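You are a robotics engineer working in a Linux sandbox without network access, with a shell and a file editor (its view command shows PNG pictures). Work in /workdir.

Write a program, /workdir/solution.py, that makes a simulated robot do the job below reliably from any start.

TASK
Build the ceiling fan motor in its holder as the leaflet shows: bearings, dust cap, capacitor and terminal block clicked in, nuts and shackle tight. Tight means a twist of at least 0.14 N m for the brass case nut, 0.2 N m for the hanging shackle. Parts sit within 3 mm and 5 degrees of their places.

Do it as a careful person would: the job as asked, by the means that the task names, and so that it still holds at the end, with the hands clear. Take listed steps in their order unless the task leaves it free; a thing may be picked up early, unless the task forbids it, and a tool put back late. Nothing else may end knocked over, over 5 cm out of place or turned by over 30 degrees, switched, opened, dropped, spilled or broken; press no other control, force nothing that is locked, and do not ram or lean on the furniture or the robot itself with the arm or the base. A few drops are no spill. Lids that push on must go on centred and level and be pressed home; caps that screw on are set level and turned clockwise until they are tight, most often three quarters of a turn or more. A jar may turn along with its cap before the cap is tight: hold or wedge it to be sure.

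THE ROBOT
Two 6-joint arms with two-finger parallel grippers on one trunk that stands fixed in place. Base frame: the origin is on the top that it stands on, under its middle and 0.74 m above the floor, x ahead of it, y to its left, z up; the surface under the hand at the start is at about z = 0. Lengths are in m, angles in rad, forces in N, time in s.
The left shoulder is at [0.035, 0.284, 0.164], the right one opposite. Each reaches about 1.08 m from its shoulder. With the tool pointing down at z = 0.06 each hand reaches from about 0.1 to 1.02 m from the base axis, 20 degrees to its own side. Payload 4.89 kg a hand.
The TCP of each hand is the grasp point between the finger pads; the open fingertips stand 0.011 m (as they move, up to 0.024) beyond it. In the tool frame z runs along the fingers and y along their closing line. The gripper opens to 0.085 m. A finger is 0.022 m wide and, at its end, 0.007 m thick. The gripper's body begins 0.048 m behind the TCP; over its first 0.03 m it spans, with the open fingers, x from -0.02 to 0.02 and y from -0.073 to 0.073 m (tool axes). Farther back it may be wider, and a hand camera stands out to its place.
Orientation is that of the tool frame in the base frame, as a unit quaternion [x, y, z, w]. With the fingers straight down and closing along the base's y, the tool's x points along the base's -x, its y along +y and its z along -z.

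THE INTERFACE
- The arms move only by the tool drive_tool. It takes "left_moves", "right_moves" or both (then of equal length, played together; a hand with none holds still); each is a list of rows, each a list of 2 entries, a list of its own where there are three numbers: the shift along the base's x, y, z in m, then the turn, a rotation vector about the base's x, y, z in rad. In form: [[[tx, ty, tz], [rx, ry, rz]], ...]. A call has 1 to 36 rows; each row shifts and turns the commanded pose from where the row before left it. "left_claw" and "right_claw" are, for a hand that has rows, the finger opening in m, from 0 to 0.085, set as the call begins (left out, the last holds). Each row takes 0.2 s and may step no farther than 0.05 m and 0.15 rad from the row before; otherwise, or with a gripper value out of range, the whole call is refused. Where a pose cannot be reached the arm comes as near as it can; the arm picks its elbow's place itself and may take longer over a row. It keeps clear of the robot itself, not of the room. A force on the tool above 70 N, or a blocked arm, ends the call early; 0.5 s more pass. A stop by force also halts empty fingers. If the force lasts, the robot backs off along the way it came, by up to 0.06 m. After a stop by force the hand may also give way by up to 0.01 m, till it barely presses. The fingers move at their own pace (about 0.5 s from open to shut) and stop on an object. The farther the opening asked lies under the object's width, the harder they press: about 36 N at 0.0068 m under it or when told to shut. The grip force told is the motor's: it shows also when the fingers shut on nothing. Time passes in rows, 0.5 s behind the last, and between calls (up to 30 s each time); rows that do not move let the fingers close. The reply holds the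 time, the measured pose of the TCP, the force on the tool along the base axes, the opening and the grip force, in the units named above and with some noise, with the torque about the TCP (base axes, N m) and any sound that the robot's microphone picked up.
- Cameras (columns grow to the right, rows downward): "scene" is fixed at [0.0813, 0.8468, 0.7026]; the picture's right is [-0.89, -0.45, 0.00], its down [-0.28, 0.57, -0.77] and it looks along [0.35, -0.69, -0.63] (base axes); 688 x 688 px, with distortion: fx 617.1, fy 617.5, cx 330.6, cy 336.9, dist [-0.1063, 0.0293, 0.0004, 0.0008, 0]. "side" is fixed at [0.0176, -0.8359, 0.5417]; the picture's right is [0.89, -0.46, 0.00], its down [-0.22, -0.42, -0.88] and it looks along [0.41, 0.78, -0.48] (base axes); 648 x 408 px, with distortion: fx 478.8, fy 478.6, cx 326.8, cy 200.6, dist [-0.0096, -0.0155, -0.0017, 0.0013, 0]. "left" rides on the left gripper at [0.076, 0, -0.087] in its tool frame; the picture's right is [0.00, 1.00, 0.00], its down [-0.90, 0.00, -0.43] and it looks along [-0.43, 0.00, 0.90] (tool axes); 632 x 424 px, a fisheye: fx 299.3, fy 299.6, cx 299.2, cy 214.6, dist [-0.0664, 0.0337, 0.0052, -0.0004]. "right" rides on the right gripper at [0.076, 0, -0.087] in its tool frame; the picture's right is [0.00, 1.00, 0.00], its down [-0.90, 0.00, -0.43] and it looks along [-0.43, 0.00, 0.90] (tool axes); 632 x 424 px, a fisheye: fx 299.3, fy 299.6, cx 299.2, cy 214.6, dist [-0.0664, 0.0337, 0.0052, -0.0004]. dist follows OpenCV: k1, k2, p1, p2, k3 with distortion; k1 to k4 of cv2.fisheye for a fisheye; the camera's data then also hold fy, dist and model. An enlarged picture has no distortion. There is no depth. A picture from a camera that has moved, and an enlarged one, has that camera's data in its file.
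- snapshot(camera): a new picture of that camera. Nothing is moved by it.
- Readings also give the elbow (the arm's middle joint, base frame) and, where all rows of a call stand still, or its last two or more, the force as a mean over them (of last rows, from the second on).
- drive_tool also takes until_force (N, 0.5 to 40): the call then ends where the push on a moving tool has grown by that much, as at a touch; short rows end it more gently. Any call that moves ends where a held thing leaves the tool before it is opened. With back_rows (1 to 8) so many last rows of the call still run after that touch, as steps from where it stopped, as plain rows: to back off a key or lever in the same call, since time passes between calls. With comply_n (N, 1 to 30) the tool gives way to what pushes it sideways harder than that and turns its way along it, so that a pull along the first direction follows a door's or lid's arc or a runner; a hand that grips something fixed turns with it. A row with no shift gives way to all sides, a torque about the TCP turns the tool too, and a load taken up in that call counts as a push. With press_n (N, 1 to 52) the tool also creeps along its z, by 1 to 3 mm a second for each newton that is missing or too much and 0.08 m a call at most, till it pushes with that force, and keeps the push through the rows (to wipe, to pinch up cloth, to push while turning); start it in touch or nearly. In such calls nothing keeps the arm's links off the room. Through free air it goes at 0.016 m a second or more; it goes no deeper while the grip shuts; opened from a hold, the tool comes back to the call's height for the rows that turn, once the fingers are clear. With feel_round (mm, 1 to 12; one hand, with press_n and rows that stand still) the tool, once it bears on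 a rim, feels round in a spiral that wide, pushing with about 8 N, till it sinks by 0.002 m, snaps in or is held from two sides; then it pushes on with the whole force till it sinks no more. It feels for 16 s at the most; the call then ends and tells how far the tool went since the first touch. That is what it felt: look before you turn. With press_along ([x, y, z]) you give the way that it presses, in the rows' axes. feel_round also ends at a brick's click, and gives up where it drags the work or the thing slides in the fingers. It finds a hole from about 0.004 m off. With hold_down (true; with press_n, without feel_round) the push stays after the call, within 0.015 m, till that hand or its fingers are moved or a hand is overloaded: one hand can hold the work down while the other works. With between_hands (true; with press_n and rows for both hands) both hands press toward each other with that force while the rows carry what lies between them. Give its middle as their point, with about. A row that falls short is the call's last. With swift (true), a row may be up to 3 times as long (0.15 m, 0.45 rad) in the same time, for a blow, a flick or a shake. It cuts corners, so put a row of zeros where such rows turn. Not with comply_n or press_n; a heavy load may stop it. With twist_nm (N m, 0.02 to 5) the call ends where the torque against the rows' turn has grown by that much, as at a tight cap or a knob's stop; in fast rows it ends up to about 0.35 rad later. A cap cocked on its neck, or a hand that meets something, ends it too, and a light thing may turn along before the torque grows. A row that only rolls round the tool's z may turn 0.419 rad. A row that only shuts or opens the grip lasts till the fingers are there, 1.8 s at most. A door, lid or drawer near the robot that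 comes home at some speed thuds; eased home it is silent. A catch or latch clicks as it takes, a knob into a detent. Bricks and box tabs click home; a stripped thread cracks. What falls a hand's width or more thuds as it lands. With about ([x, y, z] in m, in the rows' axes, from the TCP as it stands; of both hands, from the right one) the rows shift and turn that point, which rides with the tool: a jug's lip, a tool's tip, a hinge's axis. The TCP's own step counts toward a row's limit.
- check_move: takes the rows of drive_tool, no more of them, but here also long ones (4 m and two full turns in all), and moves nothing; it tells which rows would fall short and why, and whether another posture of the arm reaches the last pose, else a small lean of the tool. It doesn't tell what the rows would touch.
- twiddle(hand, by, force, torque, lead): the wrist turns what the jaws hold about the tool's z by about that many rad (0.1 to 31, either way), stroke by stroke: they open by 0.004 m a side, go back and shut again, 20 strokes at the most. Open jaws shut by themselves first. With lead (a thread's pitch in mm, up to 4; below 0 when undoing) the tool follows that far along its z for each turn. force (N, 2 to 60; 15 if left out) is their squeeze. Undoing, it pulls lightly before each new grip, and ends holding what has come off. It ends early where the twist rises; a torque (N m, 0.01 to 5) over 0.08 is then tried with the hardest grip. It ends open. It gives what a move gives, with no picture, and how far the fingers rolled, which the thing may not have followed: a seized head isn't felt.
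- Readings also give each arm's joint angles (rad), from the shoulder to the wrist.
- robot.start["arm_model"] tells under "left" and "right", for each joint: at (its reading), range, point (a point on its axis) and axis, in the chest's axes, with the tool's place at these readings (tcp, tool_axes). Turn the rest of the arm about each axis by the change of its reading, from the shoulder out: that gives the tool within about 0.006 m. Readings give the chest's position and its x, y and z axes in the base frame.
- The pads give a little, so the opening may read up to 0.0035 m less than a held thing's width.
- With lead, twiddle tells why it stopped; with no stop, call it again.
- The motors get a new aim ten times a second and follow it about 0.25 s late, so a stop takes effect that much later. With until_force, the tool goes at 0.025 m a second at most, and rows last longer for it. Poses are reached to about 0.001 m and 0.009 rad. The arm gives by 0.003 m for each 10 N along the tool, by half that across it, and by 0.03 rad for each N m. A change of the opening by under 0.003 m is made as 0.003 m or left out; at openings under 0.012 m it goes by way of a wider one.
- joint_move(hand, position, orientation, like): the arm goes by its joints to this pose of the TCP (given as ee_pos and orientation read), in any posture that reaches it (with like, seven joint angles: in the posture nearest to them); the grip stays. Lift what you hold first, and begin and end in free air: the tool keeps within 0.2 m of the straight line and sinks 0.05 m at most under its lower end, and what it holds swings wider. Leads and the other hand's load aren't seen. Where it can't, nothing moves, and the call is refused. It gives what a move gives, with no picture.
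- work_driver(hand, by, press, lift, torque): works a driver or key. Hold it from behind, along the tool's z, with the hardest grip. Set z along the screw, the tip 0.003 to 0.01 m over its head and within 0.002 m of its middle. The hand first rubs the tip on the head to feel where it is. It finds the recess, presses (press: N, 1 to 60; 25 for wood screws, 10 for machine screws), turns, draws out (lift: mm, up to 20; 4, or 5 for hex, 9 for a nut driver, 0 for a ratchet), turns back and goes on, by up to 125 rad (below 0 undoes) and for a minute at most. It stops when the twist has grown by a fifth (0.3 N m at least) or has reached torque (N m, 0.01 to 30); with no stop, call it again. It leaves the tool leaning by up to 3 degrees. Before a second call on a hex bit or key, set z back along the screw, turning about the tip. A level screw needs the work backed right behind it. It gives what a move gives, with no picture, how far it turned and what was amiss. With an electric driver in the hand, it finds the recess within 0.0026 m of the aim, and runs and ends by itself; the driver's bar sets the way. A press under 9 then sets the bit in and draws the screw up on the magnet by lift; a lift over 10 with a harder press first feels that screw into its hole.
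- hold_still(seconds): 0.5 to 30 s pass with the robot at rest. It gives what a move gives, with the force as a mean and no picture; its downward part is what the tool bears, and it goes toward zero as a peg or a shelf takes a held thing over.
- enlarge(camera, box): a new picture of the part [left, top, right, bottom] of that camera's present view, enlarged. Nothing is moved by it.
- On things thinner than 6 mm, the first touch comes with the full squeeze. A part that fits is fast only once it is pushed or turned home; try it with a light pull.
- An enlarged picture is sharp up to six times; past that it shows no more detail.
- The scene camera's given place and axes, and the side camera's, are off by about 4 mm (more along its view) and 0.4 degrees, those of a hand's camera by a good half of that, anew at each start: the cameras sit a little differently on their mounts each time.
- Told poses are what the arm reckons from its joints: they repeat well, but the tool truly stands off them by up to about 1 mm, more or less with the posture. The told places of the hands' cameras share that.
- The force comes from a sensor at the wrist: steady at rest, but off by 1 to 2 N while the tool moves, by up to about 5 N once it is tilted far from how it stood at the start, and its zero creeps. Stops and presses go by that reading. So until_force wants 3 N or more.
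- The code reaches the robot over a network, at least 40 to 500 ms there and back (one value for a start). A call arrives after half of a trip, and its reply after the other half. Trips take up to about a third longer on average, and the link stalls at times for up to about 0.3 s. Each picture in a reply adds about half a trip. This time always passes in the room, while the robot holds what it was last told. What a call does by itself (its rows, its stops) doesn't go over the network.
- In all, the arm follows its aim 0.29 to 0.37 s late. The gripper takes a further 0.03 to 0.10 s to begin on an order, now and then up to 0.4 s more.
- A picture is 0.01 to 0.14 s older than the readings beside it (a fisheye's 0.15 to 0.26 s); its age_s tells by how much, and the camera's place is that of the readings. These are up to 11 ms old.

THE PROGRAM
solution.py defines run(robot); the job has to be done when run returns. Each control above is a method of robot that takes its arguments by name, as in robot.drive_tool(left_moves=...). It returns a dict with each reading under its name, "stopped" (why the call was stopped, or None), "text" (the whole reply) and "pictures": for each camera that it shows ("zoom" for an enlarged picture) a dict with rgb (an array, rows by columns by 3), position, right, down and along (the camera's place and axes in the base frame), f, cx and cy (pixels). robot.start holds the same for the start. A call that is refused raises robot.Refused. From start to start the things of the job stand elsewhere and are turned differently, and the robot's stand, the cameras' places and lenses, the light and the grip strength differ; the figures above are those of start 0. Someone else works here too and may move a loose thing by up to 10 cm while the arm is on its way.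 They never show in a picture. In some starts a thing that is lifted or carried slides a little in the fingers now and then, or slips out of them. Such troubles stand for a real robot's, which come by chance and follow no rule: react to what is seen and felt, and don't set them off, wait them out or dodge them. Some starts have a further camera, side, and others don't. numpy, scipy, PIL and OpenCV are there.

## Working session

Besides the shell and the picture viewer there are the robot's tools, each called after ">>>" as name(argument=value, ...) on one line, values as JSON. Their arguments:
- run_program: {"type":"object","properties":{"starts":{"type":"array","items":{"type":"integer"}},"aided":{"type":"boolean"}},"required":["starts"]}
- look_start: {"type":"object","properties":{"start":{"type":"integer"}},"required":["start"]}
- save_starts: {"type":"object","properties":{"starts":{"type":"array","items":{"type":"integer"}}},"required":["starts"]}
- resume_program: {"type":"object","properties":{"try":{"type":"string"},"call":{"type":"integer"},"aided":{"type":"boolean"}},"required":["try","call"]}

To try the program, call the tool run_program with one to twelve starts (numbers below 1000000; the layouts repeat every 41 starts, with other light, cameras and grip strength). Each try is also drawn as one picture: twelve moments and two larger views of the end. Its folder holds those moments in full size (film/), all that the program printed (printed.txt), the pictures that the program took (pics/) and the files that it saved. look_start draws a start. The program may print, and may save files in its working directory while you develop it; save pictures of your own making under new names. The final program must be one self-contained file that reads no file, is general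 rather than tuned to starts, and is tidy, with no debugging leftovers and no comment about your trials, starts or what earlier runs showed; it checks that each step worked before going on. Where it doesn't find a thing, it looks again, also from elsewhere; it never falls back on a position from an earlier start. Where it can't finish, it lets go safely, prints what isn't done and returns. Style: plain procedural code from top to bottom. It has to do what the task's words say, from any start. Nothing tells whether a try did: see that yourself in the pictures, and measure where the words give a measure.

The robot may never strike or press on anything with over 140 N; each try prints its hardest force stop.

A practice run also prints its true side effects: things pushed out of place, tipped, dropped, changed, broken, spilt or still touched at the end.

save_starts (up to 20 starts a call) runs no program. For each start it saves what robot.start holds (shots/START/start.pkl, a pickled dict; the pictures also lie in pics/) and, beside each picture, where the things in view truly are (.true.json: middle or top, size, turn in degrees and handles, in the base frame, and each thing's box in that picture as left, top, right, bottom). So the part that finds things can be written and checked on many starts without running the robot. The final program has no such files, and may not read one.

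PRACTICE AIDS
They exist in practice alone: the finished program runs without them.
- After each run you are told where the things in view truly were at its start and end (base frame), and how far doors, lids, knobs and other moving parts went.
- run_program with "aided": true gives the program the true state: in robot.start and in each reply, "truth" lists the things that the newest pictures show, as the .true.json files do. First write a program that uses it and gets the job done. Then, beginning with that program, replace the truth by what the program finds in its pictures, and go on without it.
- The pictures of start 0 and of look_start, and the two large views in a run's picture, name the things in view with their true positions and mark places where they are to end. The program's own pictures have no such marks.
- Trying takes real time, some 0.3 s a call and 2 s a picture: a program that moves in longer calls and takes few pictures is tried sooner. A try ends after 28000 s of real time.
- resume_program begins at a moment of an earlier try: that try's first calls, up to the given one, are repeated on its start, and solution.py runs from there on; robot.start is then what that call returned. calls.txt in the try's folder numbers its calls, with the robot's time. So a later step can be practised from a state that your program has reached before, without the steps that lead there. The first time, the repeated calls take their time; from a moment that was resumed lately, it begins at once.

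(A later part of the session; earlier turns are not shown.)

```bash
cd /workdir && ls && wc -l src/*.py && cat src/40_move.py
```

```text
__pycache__
build.sh
dev
pics
runs
shots
solution.py
src
start0
   190 src/10_arm.py
   157 src/20_shapes.py
   228 src/30_sight.py
   206 src/35_find.py
   361 src/40_move.py
   320 src/50_look.py
   212 src/60_grip.py
   165 src/70_handle.py
   427 src/80_fit.py
   213 src/90_job.py
  2479 total


# ---------------------------------------------------------------- keeping clear of things

NEUTRAL = np.array([0.25, -0.05, 1.62, 1.57, 1.571, 0.25])
PARKS = [np.array([q1, -0.2, 1.7, 1.5, 1.571, 0.]) for q1 in (-0.5, -1.5, 0.)]
TRUNK = np.array([(0, 0, z, 0.052) for z in np.arange(0, 0.2, 0.03)] + [(-0.02, 0, z, 0.04) for z in np.arange(0.2, 0.7, 0.05)])
CORNERS = np.array([(i, j, k) for i in (0, 1) for j in (0, 1) for k in (0, 1)])


def box_corners(boxes):
    return boxes[:, CORNERS, [0, 1, 2]]


def surroundings():
    """Points on the leaflet and over the neighbour's things."""
    slope = [(LEAFLET_FOOT + s * (LEAFLET_TOP[0] - LEAFLET_FOOT), s * LEAFLET_TOP[1]) for s in np.linspace(0, 1, 32)]
    points = [(x, y, z) for x, z in slope for y in np.linspace(-LEAFLET_HALF, LEAFLET_HALF, 44)]
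    points += [(x, y, z) for x0, z in slope[::2] for x in np.arange(x0, WALL, 0.02) for y in (-LEAFLET_HALF, LEAFLET_HALF)]
    points += [(x, BENCH_SIDES[1] + y, z) for x in np.arange(-0.12, WALL, 0.015)
               for y, z in ((0.02, 0.015), (0.035, 0.03), (0.055, 0.04), (0.08, 0.05), (0.11, 0.06), (0.15, 0.06))]
    return np.array(points) + W['case']['T'][:3, 3]


def arm_balls(hand, q):
    T, balls = arm_at(hand, q)
    fist = [(0, 0, -0.13, 0.06), (0.075, 0, -0.1, 0.04), (0, 0.035, -0.06, 0.05), (0, -0.035, -0.06, 0.05), (0, 0, -0.01, 0.06)]
    return np.vstack([balls, np.c_[moved(T, np.array(fist)[:, :3]), np.array(fist)[:, 3]]])


def scene(hand, without=(), park=None):
    """What the hand has to keep clear of, with the other arm where it is or at a parking place."""
    other = OTHER[hand]
    clouds = [cloud_of(thing) for thing in W['things'] if not any(thing is gone for gone in (*without, *W['held'].values()))]
    points = np.vstack(clouds + [W['surroundings']])
    return dict(points=np.ascontiguousarray(points.T, np.float32), tree=cKDTree(points, balanced_tree=False),
                balls=np.vstack([arm_balls(other, joints_of(other) if park is None else PARKS[park]), TRUNK]))


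def hand_gap(T, boxes, points, most):
    """The room, up to most, between the hand and the points (3 rows). All but the pads need 2 mm more."""
    back = inverse(T).astype(np.float32)
    local = back[:3, :3] @ points + back[:3, 3:]
    x, y, z = local
    near = (abs(y) < boxes[:, 1, 1].max() + most) & (z < 0.025 + most) & (z > -0.16 - most)
    near &= (abs(x) < 0.021 + most) | ((z < most - 0.079) & (abs(x - 0.0215) < 0.08 + most))
    gaps = box_gaps(boxes, local[:, near].T).min(1, initial=most + 0.002)
    return min(gaps[:2].min(), gaps[2:].min() - 0.002)


def arm_room(hand, T, boxes, around, q=None):
    """The room that the arm has to spare at this pose against itself, the other arm and the wall; None if it has none."""
    q = joints_for(hand, T) if q is None else q
    if q is None:
        return None
    balls = arm_at(hand, q)[1]
    others = around['balls']
    fist = (box_gaps(boxes, moved(inverse(T), others[:, :3])) - others[:, 3]).min()
    reach = max((balls[:, 0] + balls[:, 3]).max(), moved(T, box_corners(boxes))[..., 0].max())
    room = min(own_gap(T, balls, boxes) - 0.022, min(fist, ball_gap(balls[4:], others)) - 0.025, W['wall'] - reach - 0.01,
               (balls[20:, 2] - balls[20:, 3]).min() - 0.015,
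               (around['tree'].query(balls[20:, :3], distance_upper_bound=0.1)[0] - balls[20:, 3]).min() - 0.01)
    return room if room >= 0 else None


def room_at(T, boxes, around, load=None, most=0.025):
    """The room, up to most, between the things and the hand with its load (points in the tool's frame)."""
    heights = moved(T, box_corners(boxes))[..., 2].min(1)
    room = min(hand_gap(T, boxes, around['points'], most), heights[2:].min() + 0.003, heights[:2].min() + 0.01)
    if load is not None:
        points = moved(T, load)
        room = min(room, around['tree'].query(points, distance_upper_bound=most)[0].min(), points[:, 2].min())
    return room


# ---------------------------------------------------------------- moving

def call(name, **arguments):
    try:
        reply = getattr(W['robot'], name)(**arguments)
    except W['robot'].Refused as refusal:
        raise Trouble(f'{name} was refused: {refusal}')
    if 'left_ee_pos' in reply:
        W['reading'], W['pictured'] = reply, {}
        W['heard'] = W['heard'] or 'snap' in reply['text'] or 'click' in reply['text']
    return reply


def tool(hand):
    """The tool's pose: from its camera's place if a picture has just been taken, which is the steadier, else as read."""
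    reading = W['reading']
    read = frame(reading[hand + '_ee_pos'] + np.mean(W['misread'][hand], 0),
                 Rotation.from_quat(reading[hand + '_orientation']).as_matrix())
    return shifted(W['pictured'].get(hand, read), W['offset'][hand])


def joints_of(hand):
    q = np.array(W['reading'][hand + '_joint angles'])
    return np.delete(q, 2)


def opening(hand):
    return W['reading'][hand + '_width']


def grip_force(hand):
    return W['reading'][hand + '_grasp_force']


def force_on(hand):
    return np.array(W['reading'][hand + '_ft_force'])


def apart(A, B):
    """The distance and the angle between two poses."""
    return norm(B[:3, 3] - A[:3, 3]), norm(rotvec(B[:3, :3] @ A[:3, :3].T))


def straight(A, B, step=0.03):
    turn = rotvec(B[:3, :3] @ A[:3, :3].T)
    count = int(max(norm(B[:3, 3] - A[:3, 3]) / step, norm(turn) / min(0.12, 12 * step))) + 1
    return [shifted(turned(A, s * turn), s * (B[:3, 3] - A[:3, 3])) for s in np.arange(1, count + 1) / count]


def rows_for(poses):
    return [[(B[:3, 3] - A[:3, 3]).tolist(), rotvec(B[:3, :3] @ A[:3, :3].T).tolist()] for A, B in zip(poses, poses[1:])]


def drive(hand, poses, claw=None, wait=0, **options):
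    """Drives the tool through the poses and then waits some rows. Tells why it stopped short, if it did."""
    rows = rows_for([W['aim'][hand]] + list(poses)) + [STILL] * wait
    if claw is not None:
        options[hand + '_claw'] = float(np.clip(claw, 0, 0.085))
    for first in range(0, len(rows), 36):
        stopped = call('drive_tool', **{hand + '_moves': rows[first:first + 36]}, **options)['stopped']
        if stopped:
            break
    if len(poses):
        W['aim'][hand] = poses[-1]
    off, askew = apart(W['aim'][hand], tool(hand))
    if stopped and 'left the tool' in stopped and hand in W['held']:
        W['held'][hand]['slipped'] = True
    if stopped or 'press_n' in options or (off > 0.004 or askew > 0.04):
        W['aim'][hand] = tool(hand)
    return stopped


def glide(hand, T, step=0.02, **options):
    """Drives the tool straight to the pose. Empty fingers that spring back after a press do not stop it."""
    stopped = drive(hand, straight(W['aim'][hand], T, step), **options)
    if stopped and 'left the tool' in stopped and hand not in W['held']:
        stopped = drive(hand, straight(W['aim'][hand], T, step), **options)
    return stopped


def settle(hand, T, step=0.01):
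    """Corrects the tool's pose in free air if it is read clearly off."""
    if apart(tool(hand), T)[0] > 0.0008:
        W['aim'][hand] = tool(hand)
        glide(hand, T, step, wait=1)


def by_joints(hand, stops):
    """Poses through the stops with all joints turning evenly; None if out of reach."""
    poses = []
    for A, B in zip(stops, stops[1:]):
        a, b = joints_for(hand, A), joints_for(hand, B)
        if a is None or b is None:
            return None
        count = int(max(np.abs(b - a).max() / 0.1, *(np.array(apart(A, B)) / (0.03, 0.1)))) + 1
        corners = [A] + [arm_at(hand, a + (b - a) * s)[0] for s in np.arange(1, count) / count] + [B]
        poses += [T for C, D in zip(corners, corners[1:]) for T in straight(C, D, 0.042)]
    return poses


def load_of(hand):
    thing = W['held'].get(hand)
    return thing and moved(thing['grip'], thinned(form_of(thing)['cloud'], 200))


def wander(hand, A, B, free):
    """Poses from A to B, found by growing trees of postures from both ends till they meet; None if they do not."""
    def extend(tree, goal):
        way = tree[np.argmin(norm(np.array([way[-1] for way in tree]) - goal))]
        for q in np.linspace(way[-1], goal, int(np.abs(goal - way[-1]).max() / 0.04) + 2)[1:]:
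            if not free(arm_at(hand, q)[0]):
                break
            way = way + [q]
            tree.append(way)
        return way

    ends, random = [joints_for(hand, T) for T in (A, B)], np.random.default_rng(0)
    trees = [[[q]] for q in ends]
    for turn in range(1000):
        near = random.choice([NEUTRAL, trees[turn % 2][random.integers(len(trees[turn % 2]))][-1]])
        way = extend(trees[turn % 2], near + random.normal(0, random.choice([0.15, 0.5]), 6))
        back = extend(trees[1 - turn % 2], way[-1])
        if np.allclose(way[-1], back[-1]):
            postures = (way + back[-2::-1])[::-1 if turn % 2 else 1]
            return by_joints(hand, [A] + [arm_at(hand, q)[0] for q in postures[1:-1]] + [B])
    return None


def ease_off(hand, A, boxes, around, load):
    """A short way from the present pose A to one where the arm has room again; empty if there is none."""
    q, least = joints_of(hand), min(0.01, room_at(A, boxes, around, load) - 0.001)
    for share, height, goal in product((0.02, 0.05, 0.1, 0.2, 0.3, 0.4), (0, 0.05), (NEUTRAL, *PARKS)):
        above, T = shifted(A, height * UP), shifted(arm_at(hand, q + share * (goal - q))[0], height * UP)
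        poses = straight(A, above, 0.01) + straight(above, T, 0.01)
        if arm_room(hand, T, boxes, around) and all(room_at(P, boxes, around, load) >= least for P in poses):
            return poses
    return []


def route(hand, A, B, boxes, around, load=None):
    """A clear way from the present pose A to B, over the top of things where need be, or None."""
    def clear(poses, least):
        fine = [T for C, D in zip(poses, poses[1:]) for T in straight(C, D, 0.022)]
        return all(arm_room(hand, T, boxes, around) is not None and room_at(T, boxes, around, load) >= least
                   for T in fine[-2::-1])

    def free(T):
        ways = np.array([norm((T - end)[:3, 3]) for end in (A, B)])
        return (T[2, 2] < -0.3 and (arm_room(hand, T, boxes, around) or 0) > min(0.006, *(0.04 * ways))
                and room_at(T, boxes, around, load) >= min(0.02, *(ends + 0.2 * ways)))

    def raised(T, z):
        return shifted(T, max(0., z - T[2, 3]) * UP)

    if joints_for(hand, B) is None:
        return None
    if arm_room(hand, A, boxes, around) is None:
        first = ease_off(hand, A, boxes, around, load)
        rest = first and route(hand, first[-1], B, boxes, around, load)
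        return first + rest if rest else None
    ends = [room_at(T, boxes, around, load) - 0.002 for T in (A, B)]
    if ends[1] < -0.002:
        return None
    roll = joints_of(hand)[5]
    middles = [arm_at(hand, np.r_[q1, NEUTRAL[1:5], turn])[0] for turn in (roll, 0) for q1 in (NEUTRAL[0], -0.3, 0.8)]
    for middle in [None] + middles:
        for height in (0, 0.1, 0.16, 0.22, 0.28, 0.34):
            stops = [raised(A, height)] + [middle] * (middle is not None) + [raised(B, height)]
            across = by_joints(hand, stops)
            if across is None:
                continue
            least = min(0.018, *ends) if apart(A, B)[0] < 0.12 and height == 0 else 0.018
            if clear(stops[:1] + across, least) and clear([A, stops[0]], min(0.01, ends[0])) and clear([B, stops[-1]], min(0.01, ends[1])):
                return straight(A, stops[0]) * int(height > A[2, 3]) + across + straight(stops[-1], B) * int(height > B[2, 3])
    return wander(hand, A, B, free) if arm_room(hand, B, boxes, around) is not None else None


def travel(hand, T, claw=None, wait=1):
    """Takes the hand, with what it holds, through free air to the pose. It narrows its fingers first if there is room."""
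    start, around, widths = W['aim'][hand], scene(hand), [opening(hand)] + [claw] * (claw is not None)
    boxes, pause = hand_boxes(max(widths), min(widths)), []
    if widths[-1] < widths[0] - 0.01 and room_at(start, boxes, around) > 0.004:
        boxes, pause = hand_boxes(claw), [start] * 2
    poses = route(hand, start, T, boxes, around, load_of(hand))
    if poses is None:
        raise Trouble(f'no clear way for the {hand} hand')
    W['parked'][hand] = None
    stopped = drive(hand, pause + poses, claw, wait)
    if stopped or apart(tool(hand), T)[0] > 0.004:
        raise Trouble(f'the {hand} hand stopped on its way: {stopped}')


def first_free(hand, poses):
    """Takes the open hand to the first of the poses that it can get to. Tells whether there was one."""
    boxes, around = hand_boxes(0.085), scene(hand)
    for T in poses:
        if (arm_room(hand, T, boxes, around) or 0) > 0.005 and room_at(T, boxes, around) > 0.02 and route(hand, W['aim'][hand], T, boxes, around):
            travel(hand, T, claw=0.085)
            return True
    return False


def make_way(hand, park):
    """Parks the other arm, so that this one can work."""
    other = OTHER[hand]
    if W['parked'][other] != park:
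        if W['parked'][hand] is None and not W['held'].get(hand):
            travel(hand, arm_at(hand, PARKS[0])[0], wait=0)
            W['parked'][hand] = 0
        travel(other, arm_at(other, PARKS[park])[0], wait=0)
        W['parked'][other] = park


# ---------------------------------------------------------------- the hands' cameras

def camera_frame(picture):
    return frame(picture['position'], Rotation.from_matrix(np.c_[picture['right'], picture['down'], picture['along']]).as_matrix())


def note_camera(hand, picture):
    """Learns from a picture's data where the tool stands, and how far off its readings are."""
    W['pictured'][hand] = camera_frame(picture) @ inverse(frame(CAMERA_AT, CAMERA_AXES))
    W['misread'][hand].append(W['pictured'][hand][:3, 3] - W['reading'][hand + '_ee_pos'])
    aim, T = W['aim'].get(hand, tool(hand)), tool(hand)
    W['aim'][hand] = shifted(turned(aim, 0.4 * rotvec(T[:3, :3] @ aim[:3, :3].T)), 0.4 * (T - aim)[:3, 3])


def place_camera(pic):
    """Sets where the picture was taken from, with the camera's mount as it is known now."""
    T = shifted(pic['told'] @ W['mount'][pic['hand']], W['offset'][pic['hand']])
    pic.update(eye=T[:3, 3], axes=T[:3, :3].T)


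def hand_faces(hand):
    boxes = hand_boxes(opening(hand))[:9]
    faces = [brick(*(box.T.ravel() / MM), 'any')[0] for box in boxes]
    quads = [np.stack([g, np.roll(g, -1, 1), np.roll(g, (-1, -1), (0, 1)), np.roll(g, -1, 0)], 2)[:3] for g in faces]
    return moved(tool(hand), np.reshape(quads, (-1, 4, 3)))


def photo(hand, point, size):
    """An enlarged picture of what lies within size of the point."""
    lens = W['lens'][hand]
    v = moved(inverse(tool(hand) @ frame(CAMERA_AT, CAMERA_AXES) @ W['mount'][hand]), np.asarray(point))
    angle = np.arctan2(norm(v[:2]), v[2])
    uv = unit(v[:2]) * lens['f'] * angle * np.polyval([*lens['dist'][::-1], 1], angle ** 2) + (lens['cx'], lens['cy'])
    half = int(np.clip(lens['f'] * np.arctan2(size, norm(v)), 50, 170))
    u, v = np.clip(uv.round(), half, np.array(lens['rgb'].shape[1::-1]) - half).astype(int).tolist()
    picture = call('enlarge', camera=hand, box=[u - half, v - half, u + half, v + half])['pictures']['zoom']
    note_camera(hand, picture)
    W['taken'] += 1
    pic = dict(rgb=np.ascontiguousarray(picture['rgb']), told=camera_frame(picture), f=float(picture['f']), hand=hand,
               centre=np.array([picture['cx'], picture['cy']], float), screens=[hand_faces(hand)], number=W['taken'])
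    place_camera(pic)
    return pic


def view_pose(R, point, distance, slant):
    """The pose with axes R from which the camera sees the point at that angle from the fingers' direction."""
    return frame(point - R @ (CAMERA_AT + distance * np.array([-np.sin(slant), 0, np.cos(slant)])), R)


def measure_mount(hand, pics):
    """Finds how the camera sits on its mount, from pictures of the case."""
    form, case = W['shapes']['case'], W['case']['T']
    prior = np.diag(np.array([8 * MM, 8 * MM, 0.2 * MM, 0.001, 0.001, 0.02] + [3 * MM] * 3 + [0.006] * 3) ** -2.)
    drift = np.zeros(12)
    for reach in (None, None, 1.5, 1., 0.7, 0.5, 0.35, 0.25, 0.25):
        rows, middle = [], moved(case, form['middle'])
        for pic in pics:
            if reach is None:
                shift = search(form, [case], [pic], 0.015)[0][1][:3, 3] - case[:3, 3]
                way = unit(np.cross(middle - pic['eye'], pic['axes'][:2]))
                points, offset, weight = np.array([middle] * 2), way @ shift, np.full(2, 0.02)
            else:
                points, way, offset, weight = edge_offsets(form, case, pic, reach * MM)
            rows.append(np.c_[way, np.cross(points - middle, way), -way @ pic['axes'].T,
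                              -np.cross(points - pic['eye'], way) @ pic['axes'].T, offset, weight])
        rows = np.vstack(rows)
        step = robust_step(rows[:, :12], rows[:, 12], rows[:, 13], (reach or 8) * MM, prior, drift)
        drift += step
        case = shifted(turned(case, step[3:6], middle), step[:3])
        W['mount'][hand] = W['mount'][hand] @ frame(step[6:9], rot(step[9:]))
        for pic in pics:
            place_camera(pic)
    return case
```

```bash
cd /workdir && cat src/90_job.py
```

```text
# ---------------------------------------------------------------- the job

PARTS = ['red bearing', 'rotor ring', 'stator', 'spacer', 'cover', 'washer', 'washer', 'washer', 'nut', 'nut', 'nut',
         'blue bearing', 'dust cap', 'carrier plate', 'terminal block', 'capacitor', 'sleeve', 'canopy', 'shackle']


def plan_fit(thing, target):
    """A plan to take the part from where it lies straight onto its target; None if there is none."""
    kind = thing['kind']
    goals = [seat(kind, target, FITS[kind][4], yaw) for yaw in yaws_for(kind)]

    def goals_for(hand, grip, around):
        if kind in THREADS:
            return [(3 / (0.1 + sum(window(hand, goal @ grip['G'], grip['width'], around))), goal) for goal in goals[::2]]
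        return [(0, goal) for goal in goals]

    return plan_grip(thing, goals_for, True)


def neighbours(thing, gap):
    """The loose parts within this gap of the thing, the nearest first."""
    tree = cKDTree(cloud_of(thing))
    gaps = [(tree.query(cloud_of(other))[0].min(), other) for other in W['things'] if other.get('loose') and other is not thing]
    return [other for distance, other in sorted(gaps, key=lambda item: item[0]) if distance < gap]


def burdens(thing):
    """The loose parts that lie or lean on the thing."""
    tree, top = cKDTree(cloud_of(thing)[:, :2]), middle_of(thing)[2]
    return [other for other in neighbours(thing, 0.006) if cloud_of(other)[:, 2].min() > top - 0.004
            and tree.query(middle_of(other)[:2])[0] < 0.012
            or 0.2 < abs(other['T'][2, 2]) < 0.98 and cloud_of(other)[:, 2].max() > cloud_of(thing)[:, 2].max()]


def move_away(thing):
    """Sets a part down where it is free. Tells whether there was a way to."""
    plan = plan_move(thing)
    if plan:
        log('move', thing['kind'], [plan[k] for k in ('hand', 'park', 'lean')], round(plan['cost'], 2), mm(plan['goal'][:3, 3]))
        W['misses'].append(plan['T'] @ plan['G'])
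        pick_up(thing, plan)
        set_down(plan['hand'], plan['goal'])
        W['misses'].pop()
    return plan is not None


def bring(kind):
    """Puts the next part of this kind in its place, after clearing it and standing it up if need be. Gives the part."""
    for _ in range(6):
        thing, target = locate(kind), target_for(kind)
        thing['chosen'] = 2
        log('located', kind, DEV['n'] - 1, round(thing['score'], 2), mm(middle_of(thing)), deg(tilt_of(thing['T'])))
        if any(confirmed(other, other['kind']) and any(other is burden for burden in burdens(thing)) and move_away(other)
               for other in neighbours(thing, 0.006)):
            continue
        plan = plan_fit(thing, target)
        if plan:
            break
        W['awkward'] += [middle_of(thing)] * (tilt_of(thing['T']) < 0.1)
        if not move_away(thing) and not any(other['kind'] != 'washer' and confirmed(other, other['kind']) and move_away(other)
                                            for other in neighbours(thing, 0.05)):
            thing['chosen'] = -2
            raise Trouble(f'the fingers have no room at the {kind}')
    else:
        raise Trouble(f'the {kind} cannot be stood up')
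    hand, yaw = plan['hand'], heading((inverse(target['T']) @ plan['goal'])[:3, 0])
    log('plan', [plan[k] for k in ('hand', 'park', 'lean')], round(plan['cost'], 2), deg(yaw))
    W['misses'].append(plan['T'] @ plan['G'])
    make_way(hand, plan['park'])
    take_aim(hand, seat(kind, target, FITS[kind][1], yaw) @ plan['G'], target)
    pick_up(thing, plan)
    W['heard'] = False
    thing.update(home=seat(kind, target, FITS[kind][5], yaw), hold=seat(kind, target, FITS[kind][4], yaw) @ plan['G'],
                 plan=plan, fast=False)
    insert(hand, kind, target, yaw)
    W['misses'].pop()
    checkpoint(kind.split()[0] + '_in')
    return thing


def come_back(thing):
    """Takes the open hand back to where it let go of the part."""
    hand, T = thing['plan']['hand'], thing['hold']
    make_way(hand, thing['plan']['park'])
    travel(hand, lookouts(hand, T)[1], claw=thing['wide'])
    if thing['kind'] == 'nut' and lower(hand, T, 6) > 0.002:
        raise Trouble('the fingers met something at the nut')


def fit_part(kind):
    """Fits the next part of this kind. If one is in its place already from an attempt before, goes on with that."""
    thing = next((thing for thing in known(kind) if thing.get('loose') and 'home' in thing), None)
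    state = 'gone'
    if thing:
        thing['T'] = thing['home']
        state = verdict(thing, close_ups(thing, form_of(thing)['size'] + 0.012))
        log('second look', state)
    if state != 'home' or not thing['fast']:
        if state != 'gone' and kind in (*THREADS, *CLICKS):
            come_back(thing)
        else:
            if thing:
                del thing['home']
            thing = bring(kind)
        make_fast(thing['plan']['hand'], thing)
        if step_back(thing['plan']['hand'], thing) != 'home':
            raise Trouble(f'the {kind} does not sit in its place')
    thing['loose'] = False


def back_off(hand):
    """Lifts the hand, with what it holds, straight up till it is clear of things. Tells whether it was held back."""
    boxes, around, held = hand_boxes(opening(hand)), scene(hand), W['held'].get(hand)
    W['aim'][hand], load = tool(hand), load_of(hand)
    for height in np.arange(0, 0.2, 0.01):
        T = shifted(W['aim'][hand], height * UP)
        if room_at(T, boxes, around, load) > 0.015 or arm_room(hand, T, boxes, around) is None:
            break
    heavy = held and held['kind'] in ('rotor ring', 'stator')
    return bool(height and (rise(hand, 0.003) or glide(hand, T, 0.004, until_force=25 if heavy else 10)))


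def put_back(hand):
    """Sets what the hand holds down where it came from, or else lets it go on whatever is below."""
    thing = W['held'][hand]
    try:
        thing['grip'] = thing['taken']
        place = landing(hand, thing['T'])
        set_down(hand, thing['T'] if place is None else place)
    except Missing:
        raise
    except Trouble:
        lower(hand, shifted(tool(hand), -0.25 * UP), 5, 0.004)
        let_go(hand)
        back_off(hand)


def recover():
    """After a step that went wrong: frees the hands, puts back what they still hold and looks for what they dropped."""
    for hand in HANDS:
        thing = W['held'].get(hand)
        try:
            if thing:
                holding(hand)
            if back_off(hand) and thing:
                holding(hand)
                let_go(hand)
                back_off(hand)
            elif thing:
                thing.pop('home', None)
                put_back(hand)
        except Missing:
            spot = (tool(hand) @ W['held'].pop(hand)['grip'])[:3, 3]
            set_fingers(hand, thing['wide'])
            back_off(hand)
            if 'home' not in thing or norm((spot - thing['home'][:3, 3])[:2]) > 0.02:
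                look_near(thing, spot)


def persist(tries, step, *arguments):
    """Does a step, and does it anew if it goes wrong."""
    for _ in range(tries):
        try:
            return step(*arguments)
        except Trouble as trouble:
            reason = str(trouble)
            log('TROUBLE', trouble)
            recover()
            checkpoint('recovered')
    raise Lost(reason)


def survey():
    find_holder()
    add_found(PARTS, survey_pictures())


def survey_again():
    """Finds all loose parts anew."""
    pics = survey_pictures()
    W['things'] = [thing for thing in W['things'] if not thing.get('loose') or 'home' in thing]
    add_found([kind for index, kind in enumerate(PARTS) if len(known(kind)) <= PARTS[:index].count(kind)], pics)


def unfitted():
    return [kind for index, kind in enumerate(PARTS) if len(fitted(kind)) <= PARTS[:index].count(kind)]


def withdraw():
    for hand in HANDS:
        make_way(hand, 0)


def run(robot):
    begin(robot)
    try:
        persist(3, survey)
        for kind in PARTS:
            try:
                persist(4, fit_part, kind)
            except Lost:
                persist(2, survey_again)
                persist(4, fit_part, kind)
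    except (Lost, Trouble) as reason:
        print(f"Stopped, because {reason}. Not fitted: {', '.join(unfitted())}.")
    else:
        print('The motor is built.')
    try:
        persist(2, withdraw)
    except (Lost, Trouble) as reason:
        print(f'The hands are not parked, because {reason}.')
```

```bash
cd /workdir && cat src/60_grip.py src/70_handle.py
```

```text
# ---------------------------------------------------------------- choosing a grip

# Of each part, in mm: half its width at the grip, the stretch of its height that the pads may touch and how low they
# may reach as it is fitted. Then in degrees the least, the best and the greatest lean of the hand for fitting it.
GRIPS = {'red bearing': (16, 0, 10, 5, (-30, 10, 50)),
         'rotor ring': (6.2, 3, 17, 9, (-30, 0, 30)),
         'stator': (4.9, 116, 148, 100, (-50, 0, 50)),
         'spacer': (10.7, 0, 14, 3, (-60, 40, 60)),
         'cover': (22, 25, 36.5, 26.5, (30, 40, 60)),
         'washer': (8, 0, 2, -4.5, (-20, 0, 30)),
         'nut': (9.9, 16, 28, 14, (0, 0, 0)),
         'blue bearing': (17.5, 0, 11, 5, (20, 40, 60)),
         'dust cap': (25, 0, 11, 1.5, (20, 40, 60)),
         'carrier plate': (9.4, 11, 27.8, 11.5, (0, 30, 60)),
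         'terminal block': (15, 0, 11.5, 6, (-40, 0, 40)),
         'capacitor': (12.6, 18, 38, 18, (-50, 0, 50)),
         'sleeve': (9.4, 8, 27, 8, (0, 30, 60)),
         'canopy': (14.8, 56, 68, 57.5, (0, 30, 50)),
         'shackle': (16.2, 32, 53, 28, (0, 0, 0))}
FINGER_ROOM = 0.004
STEEPEST = np.radians(62)


def stations(kind, T):
    """Where the part can be gripped: a frame whose y is the closing line, the width, and the length along z to touch."""
    half, low, high = np.array(GRIPS[kind][:3]) * MM
    middle, found = (low + high) / 2 * UP, []
    for yaw in range(0, 360, 90 if kind in ('terminal block', 'shackle') else 15):
        R = rot(np.radians(yaw) * UP)
        width = {'terminal block': 0.0154, 'shackle': 0.0266}.get(kind, 2 * half) if yaw % 180 else 2 * half
        for out in (0.0537, -0.0537) if kind == 'rotor ring' else (0,):
            found.append((frame(middle + out * R[:, 1], R), width, high - low))
    if abs(T[2, 2]) < 0.5 and kind in ('nut', 'spacer', 'sleeve', 'capacitor', 'shackle'):
        length, up = W['shapes'][kind]['height'], unit(T[2, :3] * [1, 1, 0])
        found += [(frame(length / 2 * UP, np.c_[cross(way, up), way, up]), length, 0.01) for way in (UP, -UP)]
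    return found


def seat_pads(S, width, length, lean, floors, aside):
    """The tool's pose on the part that gives the pads the best touch at a station, and the length of that touch.

    floors: planes (normal, height) in the part's frame that the pads stay above. aside: where on the pads it lies."""
    R, tip = S[:3, :3] @ downward(0, lean), finger_reach(width)
    x, z = (grid.ravel() * MM for grid in np.meshgrid([aside / MM] if aside else np.arange(-12, 12.1), np.arange(-15, 40, 0.5)))
    corners = box_corners(hand_boxes(width + 2 * FINGER_ROOM, width)[:2]).reshape(-1, 3)
    along = np.linspace(-0.5, 0.5, 25) * length
    across, depth = x[:, None] + along * np.sin(lean), tip - z[:, None] + along * np.cos(lean)
    touching = (abs(across) < 0.0095) * (depth > 0.0025) * (depth < 0.0355)
    for normal, height in floors:
        n = normal @ R
        touching *= ((corners @ n).min() - x * n[0] - z * n[2] + normal @ S[:3, 3] > height - 1e-5)[:, None]
    firm = length * np.mean(touching * np.minimum(1, 0.3 + depth / 0.008), 1)
    i = np.argmax((firm - 0.2 * abs(x) + 0.02 * z + 1) * (firm > 0))
    return frame(S[:3, 3] - R @ (x[i], 0, z[i]), R), length * touching[i].mean()


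def grips_on(thing, fitting, thorough):
    """Grips on the part as it lies, each with a cost. With fitting, only those with which it can be fitted.

    With thorough, also those that take it with the pads' edges or high up."""
    kind, grips = thing['kind'], []
    floor, (least, best, most) = GRIPS[kind][3] * MM, GRIPS[kind][4]
    ground = cloud_of(thing)[:, 2].min() + (floor if kind == 'washer' else 0.0015)
    rises, asides = ((0, 0.005, 0.0115), (0, -0.005, 0.005, -0.008, 0.008)) if thorough else ((0, 0.005), (0,))
    if kind == 'washer':
        rises, asides = (0,), (-0.004,)
    flipped = turned(thing['T'], thing['T'][:3, 0] * np.pi, middle_of(thing))
    for T in (thing['T'], flipped) if kind in REVERSIBLE else (thing['T'],):
        seats = {}
        for S, width, length in stations(kind, T):
            slope, lengthwise = abs(T[2, :3] @ S[:3, 1]), S[2, 2] < 0.9
            for lean in range(least, most + 1, 10) if fitting else range(-170, 181, 10):
                steep = np.pi - tilt_of(T[:3, :3] @ S[:3, :3] @ downward(0, np.radians(lean)))
                if steep > STEEPEST or slope > 0.6 or (fitting and (lengthwise or (kind == 'shackle' and width > 0.03))):
                    continue
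                for rise, aside in product(rises, asides):
                    floors = [(T[2, :3], ground + rise - T[2, 3])]
                    floors += [(UP, floor if fitting else 0.0015)] * (abs(lean) < 62 and not lengthwise)
                    key = (lean, rise, aside, width, *np.round(T[2, :3] @ S[:3, :3], 2))
                    if key not in seats:
                        G, touch = seat_pads(S, width, length, np.radians(lean), floors, aside)
                        seats[key] = inverse(S) @ G, touch
                    G, touch = seats[key]
                    if touch > min(0.002, 0.4 * length) and not (grips and np.allclose(grips[-1]['G'], S @ G)):
                        cost = 0.3 * steep ** 2 + 2 * slope + 20 * rise + 30 * abs(aside) + 0.004 / (touch + 0.002)
                        grips.append(dict(cost=cost + 0.01 * abs(lean - best) * fitting, T=T, S=S, G=S @ G, width=width, lean=lean))
    return grips


def boxes_for(grip):
    return hand_boxes(grip['width'] + 2 * FINGER_ROOM, grip['width'])


def hover_height(thing, T, width):
    """How far the hand has to rise from its grip for the fingertips to be well above the part."""
    tips = moved(T, box_corners(hand_boxes(width)[:2]))[..., 2].min()
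    return max(cloud_of(thing)[:, 2].max() - tips + 0.012, 0.03)


def crowding(room):
    """The cost of having so little room."""
    return np.inf if room < 0.0007 else 0.0015 / room


def hand_cost(T, boxes, around):
    """The cost, for its lack of room, of the hand's coming straight down to this pose."""
    cost = 0
    for z in (0, 0.012, 0.03):
        if cost < np.inf:
            cost = max(cost, crowding(room_at(shifted(T, z * UP), boxes, around, most=0.01)))
    return cost


def arm_cost(hand, T, boxes, around, rise):
    """The cost, for its lack of room, of the arm's taking this pose and rising from it."""
    room = 0.012
    for z in (0, rise, rise / 2):
        q = joints_for(hand, shifted(T, z * UP))
        room = min(room, arm_room(hand, shifted(T, z * UP), boxes, around) or 0)
        if room < 0.002:
            return np.inf
        room = min(room, 0.05 * min(*(q - JOINT_LOW), *(JOINT_HIGH - q)))
    return np.inf if room < 0.002 else 0.004 / room - 0.004 / 0.012


def best_goal(hand, grip, goals, around):
    """Of the (cost, pose) goals for the part the one that suits this grip best: (cost, pose of the tool)."""
    boxes, options, best = boxes_for(grip), [], (np.inf, None)
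    for cost, goal in goals:
        T = goal @ grip['G']
        q = joints_for(hand, T)
        if q is not None:
            options.append((cost + 0.1 * abs(q[5]) + 0.1 * abs(q[4] - np.pi / 2), T))
    for cost, T in sorted(options, key=lambda option: option[0]):
        if cost + crowding(0.008) < best[0]:
            cost += hand_cost(T, boxes, around)
            cost += arm_cost(hand, T, boxes, around, 0.09) if cost < best[0] else 0
            if cost < best[0]:
                best = (cost, T)
    return best


def misses_like(T):
    """How often a grip with about this pose of the tool has gone wrong."""
    return sum(norm((T - M)[:3, 3]) < 0.02 and T[:3, 2] @ M[:3, 2] > 0.9 and abs(T[:3, 1] @ M[:3, 1]) > 0.85 for M in W['misses'])


def plan_grip(thing, goals_for, fitting, thorough=False):
    """The best hand and grip to take the part from where it lies to one of its goals; None if there is none."""
    arounds = {(hand, park): scene(hand, [thing], park) for hand in HANDS for park in range(len(PARKS))}
    own, costs = np.float32(thinned(form_of(thing)['cloud'], 1500).T), hand_costs(middle_of(thing))
    options = [(grip['cost'] + missed + costs[hand] + 0.3 * (W['parked'][OTHER[hand]] != park), hand, park, grip)
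               for grip in grips_on(thing, fitting, thorough) for missed in [misses_like(grip['T'] @ grip['G'])]
               for hand, park in arounds]
    ends, best = {}, dict(cost=np.inf)
    for cost, hand, park, grip in sorted(options, key=lambda option: option[0]):
        G, T, boxes, around = grip['G'], grip['T'] @ grip['G'], boxes_for(grip), arounds[hand, park]
        key = (hand, park, *np.round(np.r_[inverse(G)[:3, 3] * 10, G[2, :3], G[0, :3] * (thing['kind'] in KEYED)], 3))
        if cost + grip.get('crowding', 0.15) + ends.get(key, (0.3,))[0] >= best['cost']:
            continue
        if 'crowding' not in grip:
            nearly_shut = hand_boxes(grip['width'] + 2 * FINGER_ROOM, grip['width'] + 0.003)
            grip['crowding'] = hand_cost(T, boxes, around) if hand_gap(G, nearly_shut, own, 0.002) > 0.0005 else np.inf
        cost += grip['crowding']
        cost += arm_cost(hand, T, boxes, around, hover_height(thing, T, grip['width'])) if cost < best['cost'] else 0
        if cost < best['cost']:
            if key not in ends:
                ends[key] = best_goal(hand, grip, goals_for(hand, grip, around), around)
            if cost + ends[key][0] < best['cost']:
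                best = dict(grip, hand=hand, park=park, goal=ends[key][1] @ inverse(G), cost=cost + ends[key][0])
    return best if 'hand' in best else None


def free_spots(thing):
    """For each hand the places on the bench with the most room for setting the part down."""
    tree, spots = cKDTree(scene('right', [thing])['points'][:2].T), {}
    grid = np.array([(x, y, 0) for x in np.arange(0.2, 0.63, 0.015) for y in np.arange(-0.5, 0.45, 0.015)])
    grid = grid[[within_reach('part', spot + (0.06, 0, 0)) and within_reach('part', spot - (0, 0.05, 0))
                 and spot[0] < W['wall'] - 0.09 and all(norm(spot - bad) > 0.06 for bad in W['awkward']) for spot in grid]]
    room, edge = tree.query(grid[:, :2])[0] - form_of(thing)['size'], W['case']['T'][1, 3] + BENCH_SIDES[0]
    for hand in HANDS:
        reach = norm((grid * MIRROR[hand] - SHOULDER)[:, :2])
        cost = (0.015 / np.clip(room, 1e-4, 0.06) + 5 * np.maximum(0, abs(reach - 0.48) - 0.12) + 0.5 * norm(grid - middle_of(thing))
                + 3 * np.maximum(0, (grid * MIRROR[hand])[:, 1] - 0.1) + 6 * np.maximum(0, edge + 0.16 - grid[:, 1]))
        spots[hand] = []
        for i in np.argsort(cost):
            if len(spots[hand]) < 3 and room[i] > 0.012 and all(norm(grid[i] - spot) > 0.06 for _, spot in spots[hand]):
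                spots[hand].append((cost[i], grid[i]))
    return spots


def plan_move(thing):
    """A plan to set the part down at a free place: upright, or else on its side so that it can be stood up next."""
    kind, spots, boxes = thing['kind'], free_spots(thing), hand_boxes(0.04)
    places = {}
    for hand in HANDS:
        around = scene(hand, [thing], 0)
        places[hand] = [(cost, spot, R) for cost, spot in spots[hand] for R in rest_axes(UPRIGHT, 360, 30)]
        for cost, spot, R in list(places[hand]) if len(KINDS[kind][3]) > 1 else ():
            T = frame(spot + R @ (0.025, 0, 0.025), R @ downward(0, -0.6))
            if hand_cost(T, boxes, around) + arm_cost(hand, T, boxes, around, 0.05) < 0.4 and norm(spot - middle_of(thing)) > 0.02:
                places[hand] += [(cost + 3, spot, R @ rot(ON_SIDE) @ rot(turn * UP)) for turn in (0, np.pi)]

    def goals_for(hand, grip, around):
        S = grip['S'][:3, :3]
        roll = rot(-heading(S[:, 0] if S[2, 2] > 0.9 else S[:, 2]) * UP)
        return [(cost, resting(kind, R @ roll, spot)) for cost, spot, R in places[hand]
                if (R @ roll @ grip['G'][:3, :3])[2, 2] < -np.cos(STEEPEST) and abs(R[2] @ roll @ S[:, 1]) < 0.1]

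    return plan_grip(thing, goals_for, False) or plan_grip(thing, goals_for, False, True)


# ---------------------------------------------------------------- picking up and setting down

def lower(hand, T, force=5, step=0.002):
    """Lowers the tool to the pose, or till it meets something. Tells how far above the pose it has ended."""
    glide(hand, T, step, until_force=force)
    return tool(hand)[2, 3] - T[2, 3]


def rise(hand, height, **options):
    return glide(hand, shifted(W['aim'][hand], height * UP), 0.012, **options)


def set_fingers(hand, width):
    drive(hand, [], claw=width, wait=4)


def shut_on(hand, kind, width):
    """Grips a part: a washer gently, lest it flips, and the rubber sleeve so lightly that it stays round."""
    if kind == 'sleeve':
        for squeeze in (0.0012, 0.0016, 0.002):
            set_fingers(hand, width + FINGER_ROOM)
            set_fingers(hand, width - squeeze)
            log('sleeve', mm(squeeze), mm(opening(hand)), grip_force(hand))
            if grip_force(hand) > 1.8:
                break
    else:
        for claw in (0.0175, 0.0135) if kind == 'washer' else (0,):
            set_fingers(hand, claw)


def gripping(hand, kind, width, give):
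    """Tells whether the fingers stand on a part of this width, or of up to give less."""
    return -give < opening(hand) - width < 0.0028 and (grip_force(hand) > 4 or kind == 'sleeve')


def holding(hand):
    """Makes sure that the part is still between the fingers."""
    thing = W['held'][hand]
    if thing['slipped'] or not gripping(hand, thing['kind'], thing['width'], 0.0025):
        raise Missing(f"the {thing['kind']} has left the fingers")


def look_again(hand, thing):
    """Makes sure, from just above it, that the part still lies as it was measured."""
    form = form_of(thing)
    pics = [screened(photo(hand, middle_of(thing), form['size'] + 0.01), thing)]
    here, best = (fit(form, T, pics, (1, 1, 0.2, 0.3, 0.3, 2), reaches=(1, 0.7, 0.5, 0.35))
                  for T in (thing['T'], search(form, [thing['T']], pics, 0.008, 0.5 * MM)[0][1]))
    scores = [match(form, T, pics, alone=False) for T in (here, best)]
    log('hover', thing['kind'], pics[0].get('name'), np.round(scores, 2), 'here', mm(here[:3, 3] - thing['T'][:3, 3]), deg(rotvec(here[:3, :3] @ thing['T'][:3, :3].T)), 'best', mm(best[:3, 3] - thing['T'][:3, 3]))
    T = best if scores[1] > scores[0] + 0.12 else here
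    if max(scores) < 0.3 or apart(T, thing['T'])[0] > 0.0035:
        raise Missing(f"the {thing['kind']} has been moved")
    thing['T'] = T


def pick_up(thing, plan):
    hand, wide = plan['hand'], plan['width'] + 2 * FINGER_ROOM
    thing['T'] = plan['T']
    height = hover_height(thing, thing['T'] @ plan['G'], plan['width'])
    make_way(hand, plan['park'])
    travel(hand, shifted(thing['T'] @ plan['G'], height * UP), claw=wide, wait=2)
    look_again(hand, thing)
    grasp = thing['T'] @ plan['G']
    heights = [height, *np.arange(height - 0.002, 0.01, -0.004), 0.008, 0.006, 0.004, 0.002, 0]
    if drive(hand, [shifted(grasp, z * UP) for z in heights], until_force=6) and apart(tool(hand), grasp)[0] > 0.002:
        rise(hand, height)
        raise Missing(f"the fingers met something at the {thing['kind']}")
    settle(hand, grasp)
    off = moved(inverse(tool(hand)), grasp[:3, 3])
    shut_on(hand, thing['kind'], plan['width'])
    log('gripped', mm(off), 'width', mm(opening(hand)), mm(plan['width']), W['reading'][hand + '_grasp_force'], force_on(hand))
    if not gripping(hand, thing['kind'], plan['width'], 0.007):
        set_fingers(hand, wide)
        rise(hand, height)
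        raise Missing(f"the fingers missed the {thing['kind']}")
    taken = shifted(inverse(plan['G']), 0.5 * off * (1, 0, 1))
    thing.update(taken=taken, grip=taken, width=opening(hand), wide=wide, slipped=False)
    W['held'][hand] = thing
    rise(hand, 0.045, wait=1)
    holding(hand)


def look_in_hand(hand):
    """Measures how the part sits in the fingers. Tells whether it has slid or turned in them since it was taken."""
    thing = W['held'][hand]
    holding(hand)
    form, T, closing = form_of(thing), tool(hand) @ thing['taken'], tool(hand)[:3, 1]
    middle = moved(T, form['middle'])
    pic = photo(hand, middle, form['size'] + 0.012)
    ray = unit(middle - pic['eye'])
    axes = np.c_[unit(cross(closing, ray)), closing, unit(ray - closing * (ray @ closing))]
    large, reaches = form['size'] > 0.04, (1.5, 1, 0.7, 0.5, 0.35, 0.25)

    def merit(S):
        return evidence(form, S, pic) * (1 - 0.5 * apart(S, T)[1])

    F = fit(form, T, [pic], (1, 2, 0.3 if large else 0.03, 0.3, 0.5 if large else 0.1, 0.3), axes, reaches)
    poses = [shifted(turned(T, angle * closing, middle), -drop * UP)
             for angle in np.radians(np.arange(-30, 31, 3)) for drop in (-0.003, 0, 0.003, 0.006, 0.01)]
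    slid = max((fit(form, S, [pic], (2, 2, 1 if large else 0.2, 1, 3, 1), axes, reaches)
                for _, S in search(form, poses, [pic], 0.003, 0.5 * MM)[:8]), key=merit)
    for name, S in (('in hand', F), ('  slid', slid)):
        log(name, pic['name'], round(match(form, T, [pic]), 2), round(match(form, S, [pic]), 2), round(merit(S)), mm((moved(S, form['middle']) - middle) @ tool(hand)[:3, :3]), deg(rotvec(S[:3, :3] @ T[:3, :3].T) @ tool(hand)[:3, :3]))
    if match(form, slid, [pic]) > match(form, F, [pic]) + 0.1 and merit(slid) > max(0., 1.2 * merit(F)):
        F = slid
    if thing['kind'] == 'sleeve' and match(form, F, [pic]) < 0.3:
        thing['slipped'] = True
        holding(hand)
    thing['grip'] = inverse(tool(hand)) @ (turned_to_marks('holes', F, [pic], 5) if thing['kind'] == 'cover' else F)
    return F is slid or match(form, F, [pic]) < 0.25


def carrying(hand, T):
    """The pose of the tool that puts the part it holds at this pose."""
    return T @ inverse(W['held'][hand]['grip'])


def let_go(hand):
    """Opens the fingers and notes where the part is."""
    thing = W['held'].pop(hand)
    thing['T'] = tool(hand) @ thing['grip']
    set_fingers(hand, thing['wide'])
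    return thing


def within_room(hand, goals):
    """Of the (cost, pose) goals for the held part the best that the hand has room for; None if there is none."""
    thing = W['held'][hand]
    T = best_goal(hand, dict(G=inverse(thing['grip']), width=thing['width']), goals, scene(hand))[1]
    return None if T is None else T @ thing['grip']


def landing(hand, T):
    """The pose T for setting the held part down or, if the hand has no room there, one turned from it or at a free place.

    None if there is no such pose."""
    thing = W['held'][hand]
    middle, shifts = moved(T, form_of(thing)['middle']), [(0, np.zeros(3))]
    if thing['kind'] not in ('washer', 'stator'):
        foot = np.r_[middle[:2], moved(T, form_of(thing)['cloud'])[:, 2].min()]
        shifts += [(2 + cost, spot - foot) for cost, spot in free_spots(thing)[hand]]
    return within_room(hand, [(cost + 4 * abs(yaw), shifted(turned(T, yaw * UP, middle), shift))
                              for cost, shift in shifts for yaw in np.arange(-3, 3.1, 0.5)])


def set_down(hand, T):
    """Sets the held part down at the pose T, or near it if it has slid in the fingers."""
    thing = W['held'][hand]
    travel(hand, carrying(hand, shifted(T, 0.03 * UP)))
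    slid = look_in_hand(hand)
    if slid:
        place = landing(hand, T)
        T, thing['grip'] = (T, thing['taken']) if place is None else (place, thing['grip'])
        travel(hand, carrying(hand, shifted(T, 0.03 * UP)))
    if lower(hand, carrying(hand, shifted(T, (0.014 if slid else 0.006) * UP)), 5, 0.003) > 0.002:
        W['things'].append(dict(kind='lump', T=frame(moved(T, form_of(thing)['middle']) * (1, 1, 0))))
        raise Trouble('something lies in the way')
    short = lower(hand, carrying(hand, shifted(T, -0.004 * UP)), 3.5, 0.001)
    log('set down', mm(short - 0.004))
    let_go(hand)
    thing.update(T=T, sure=False)
    rise(hand, hover_height(thing, tool(hand), thing['wide']))
```

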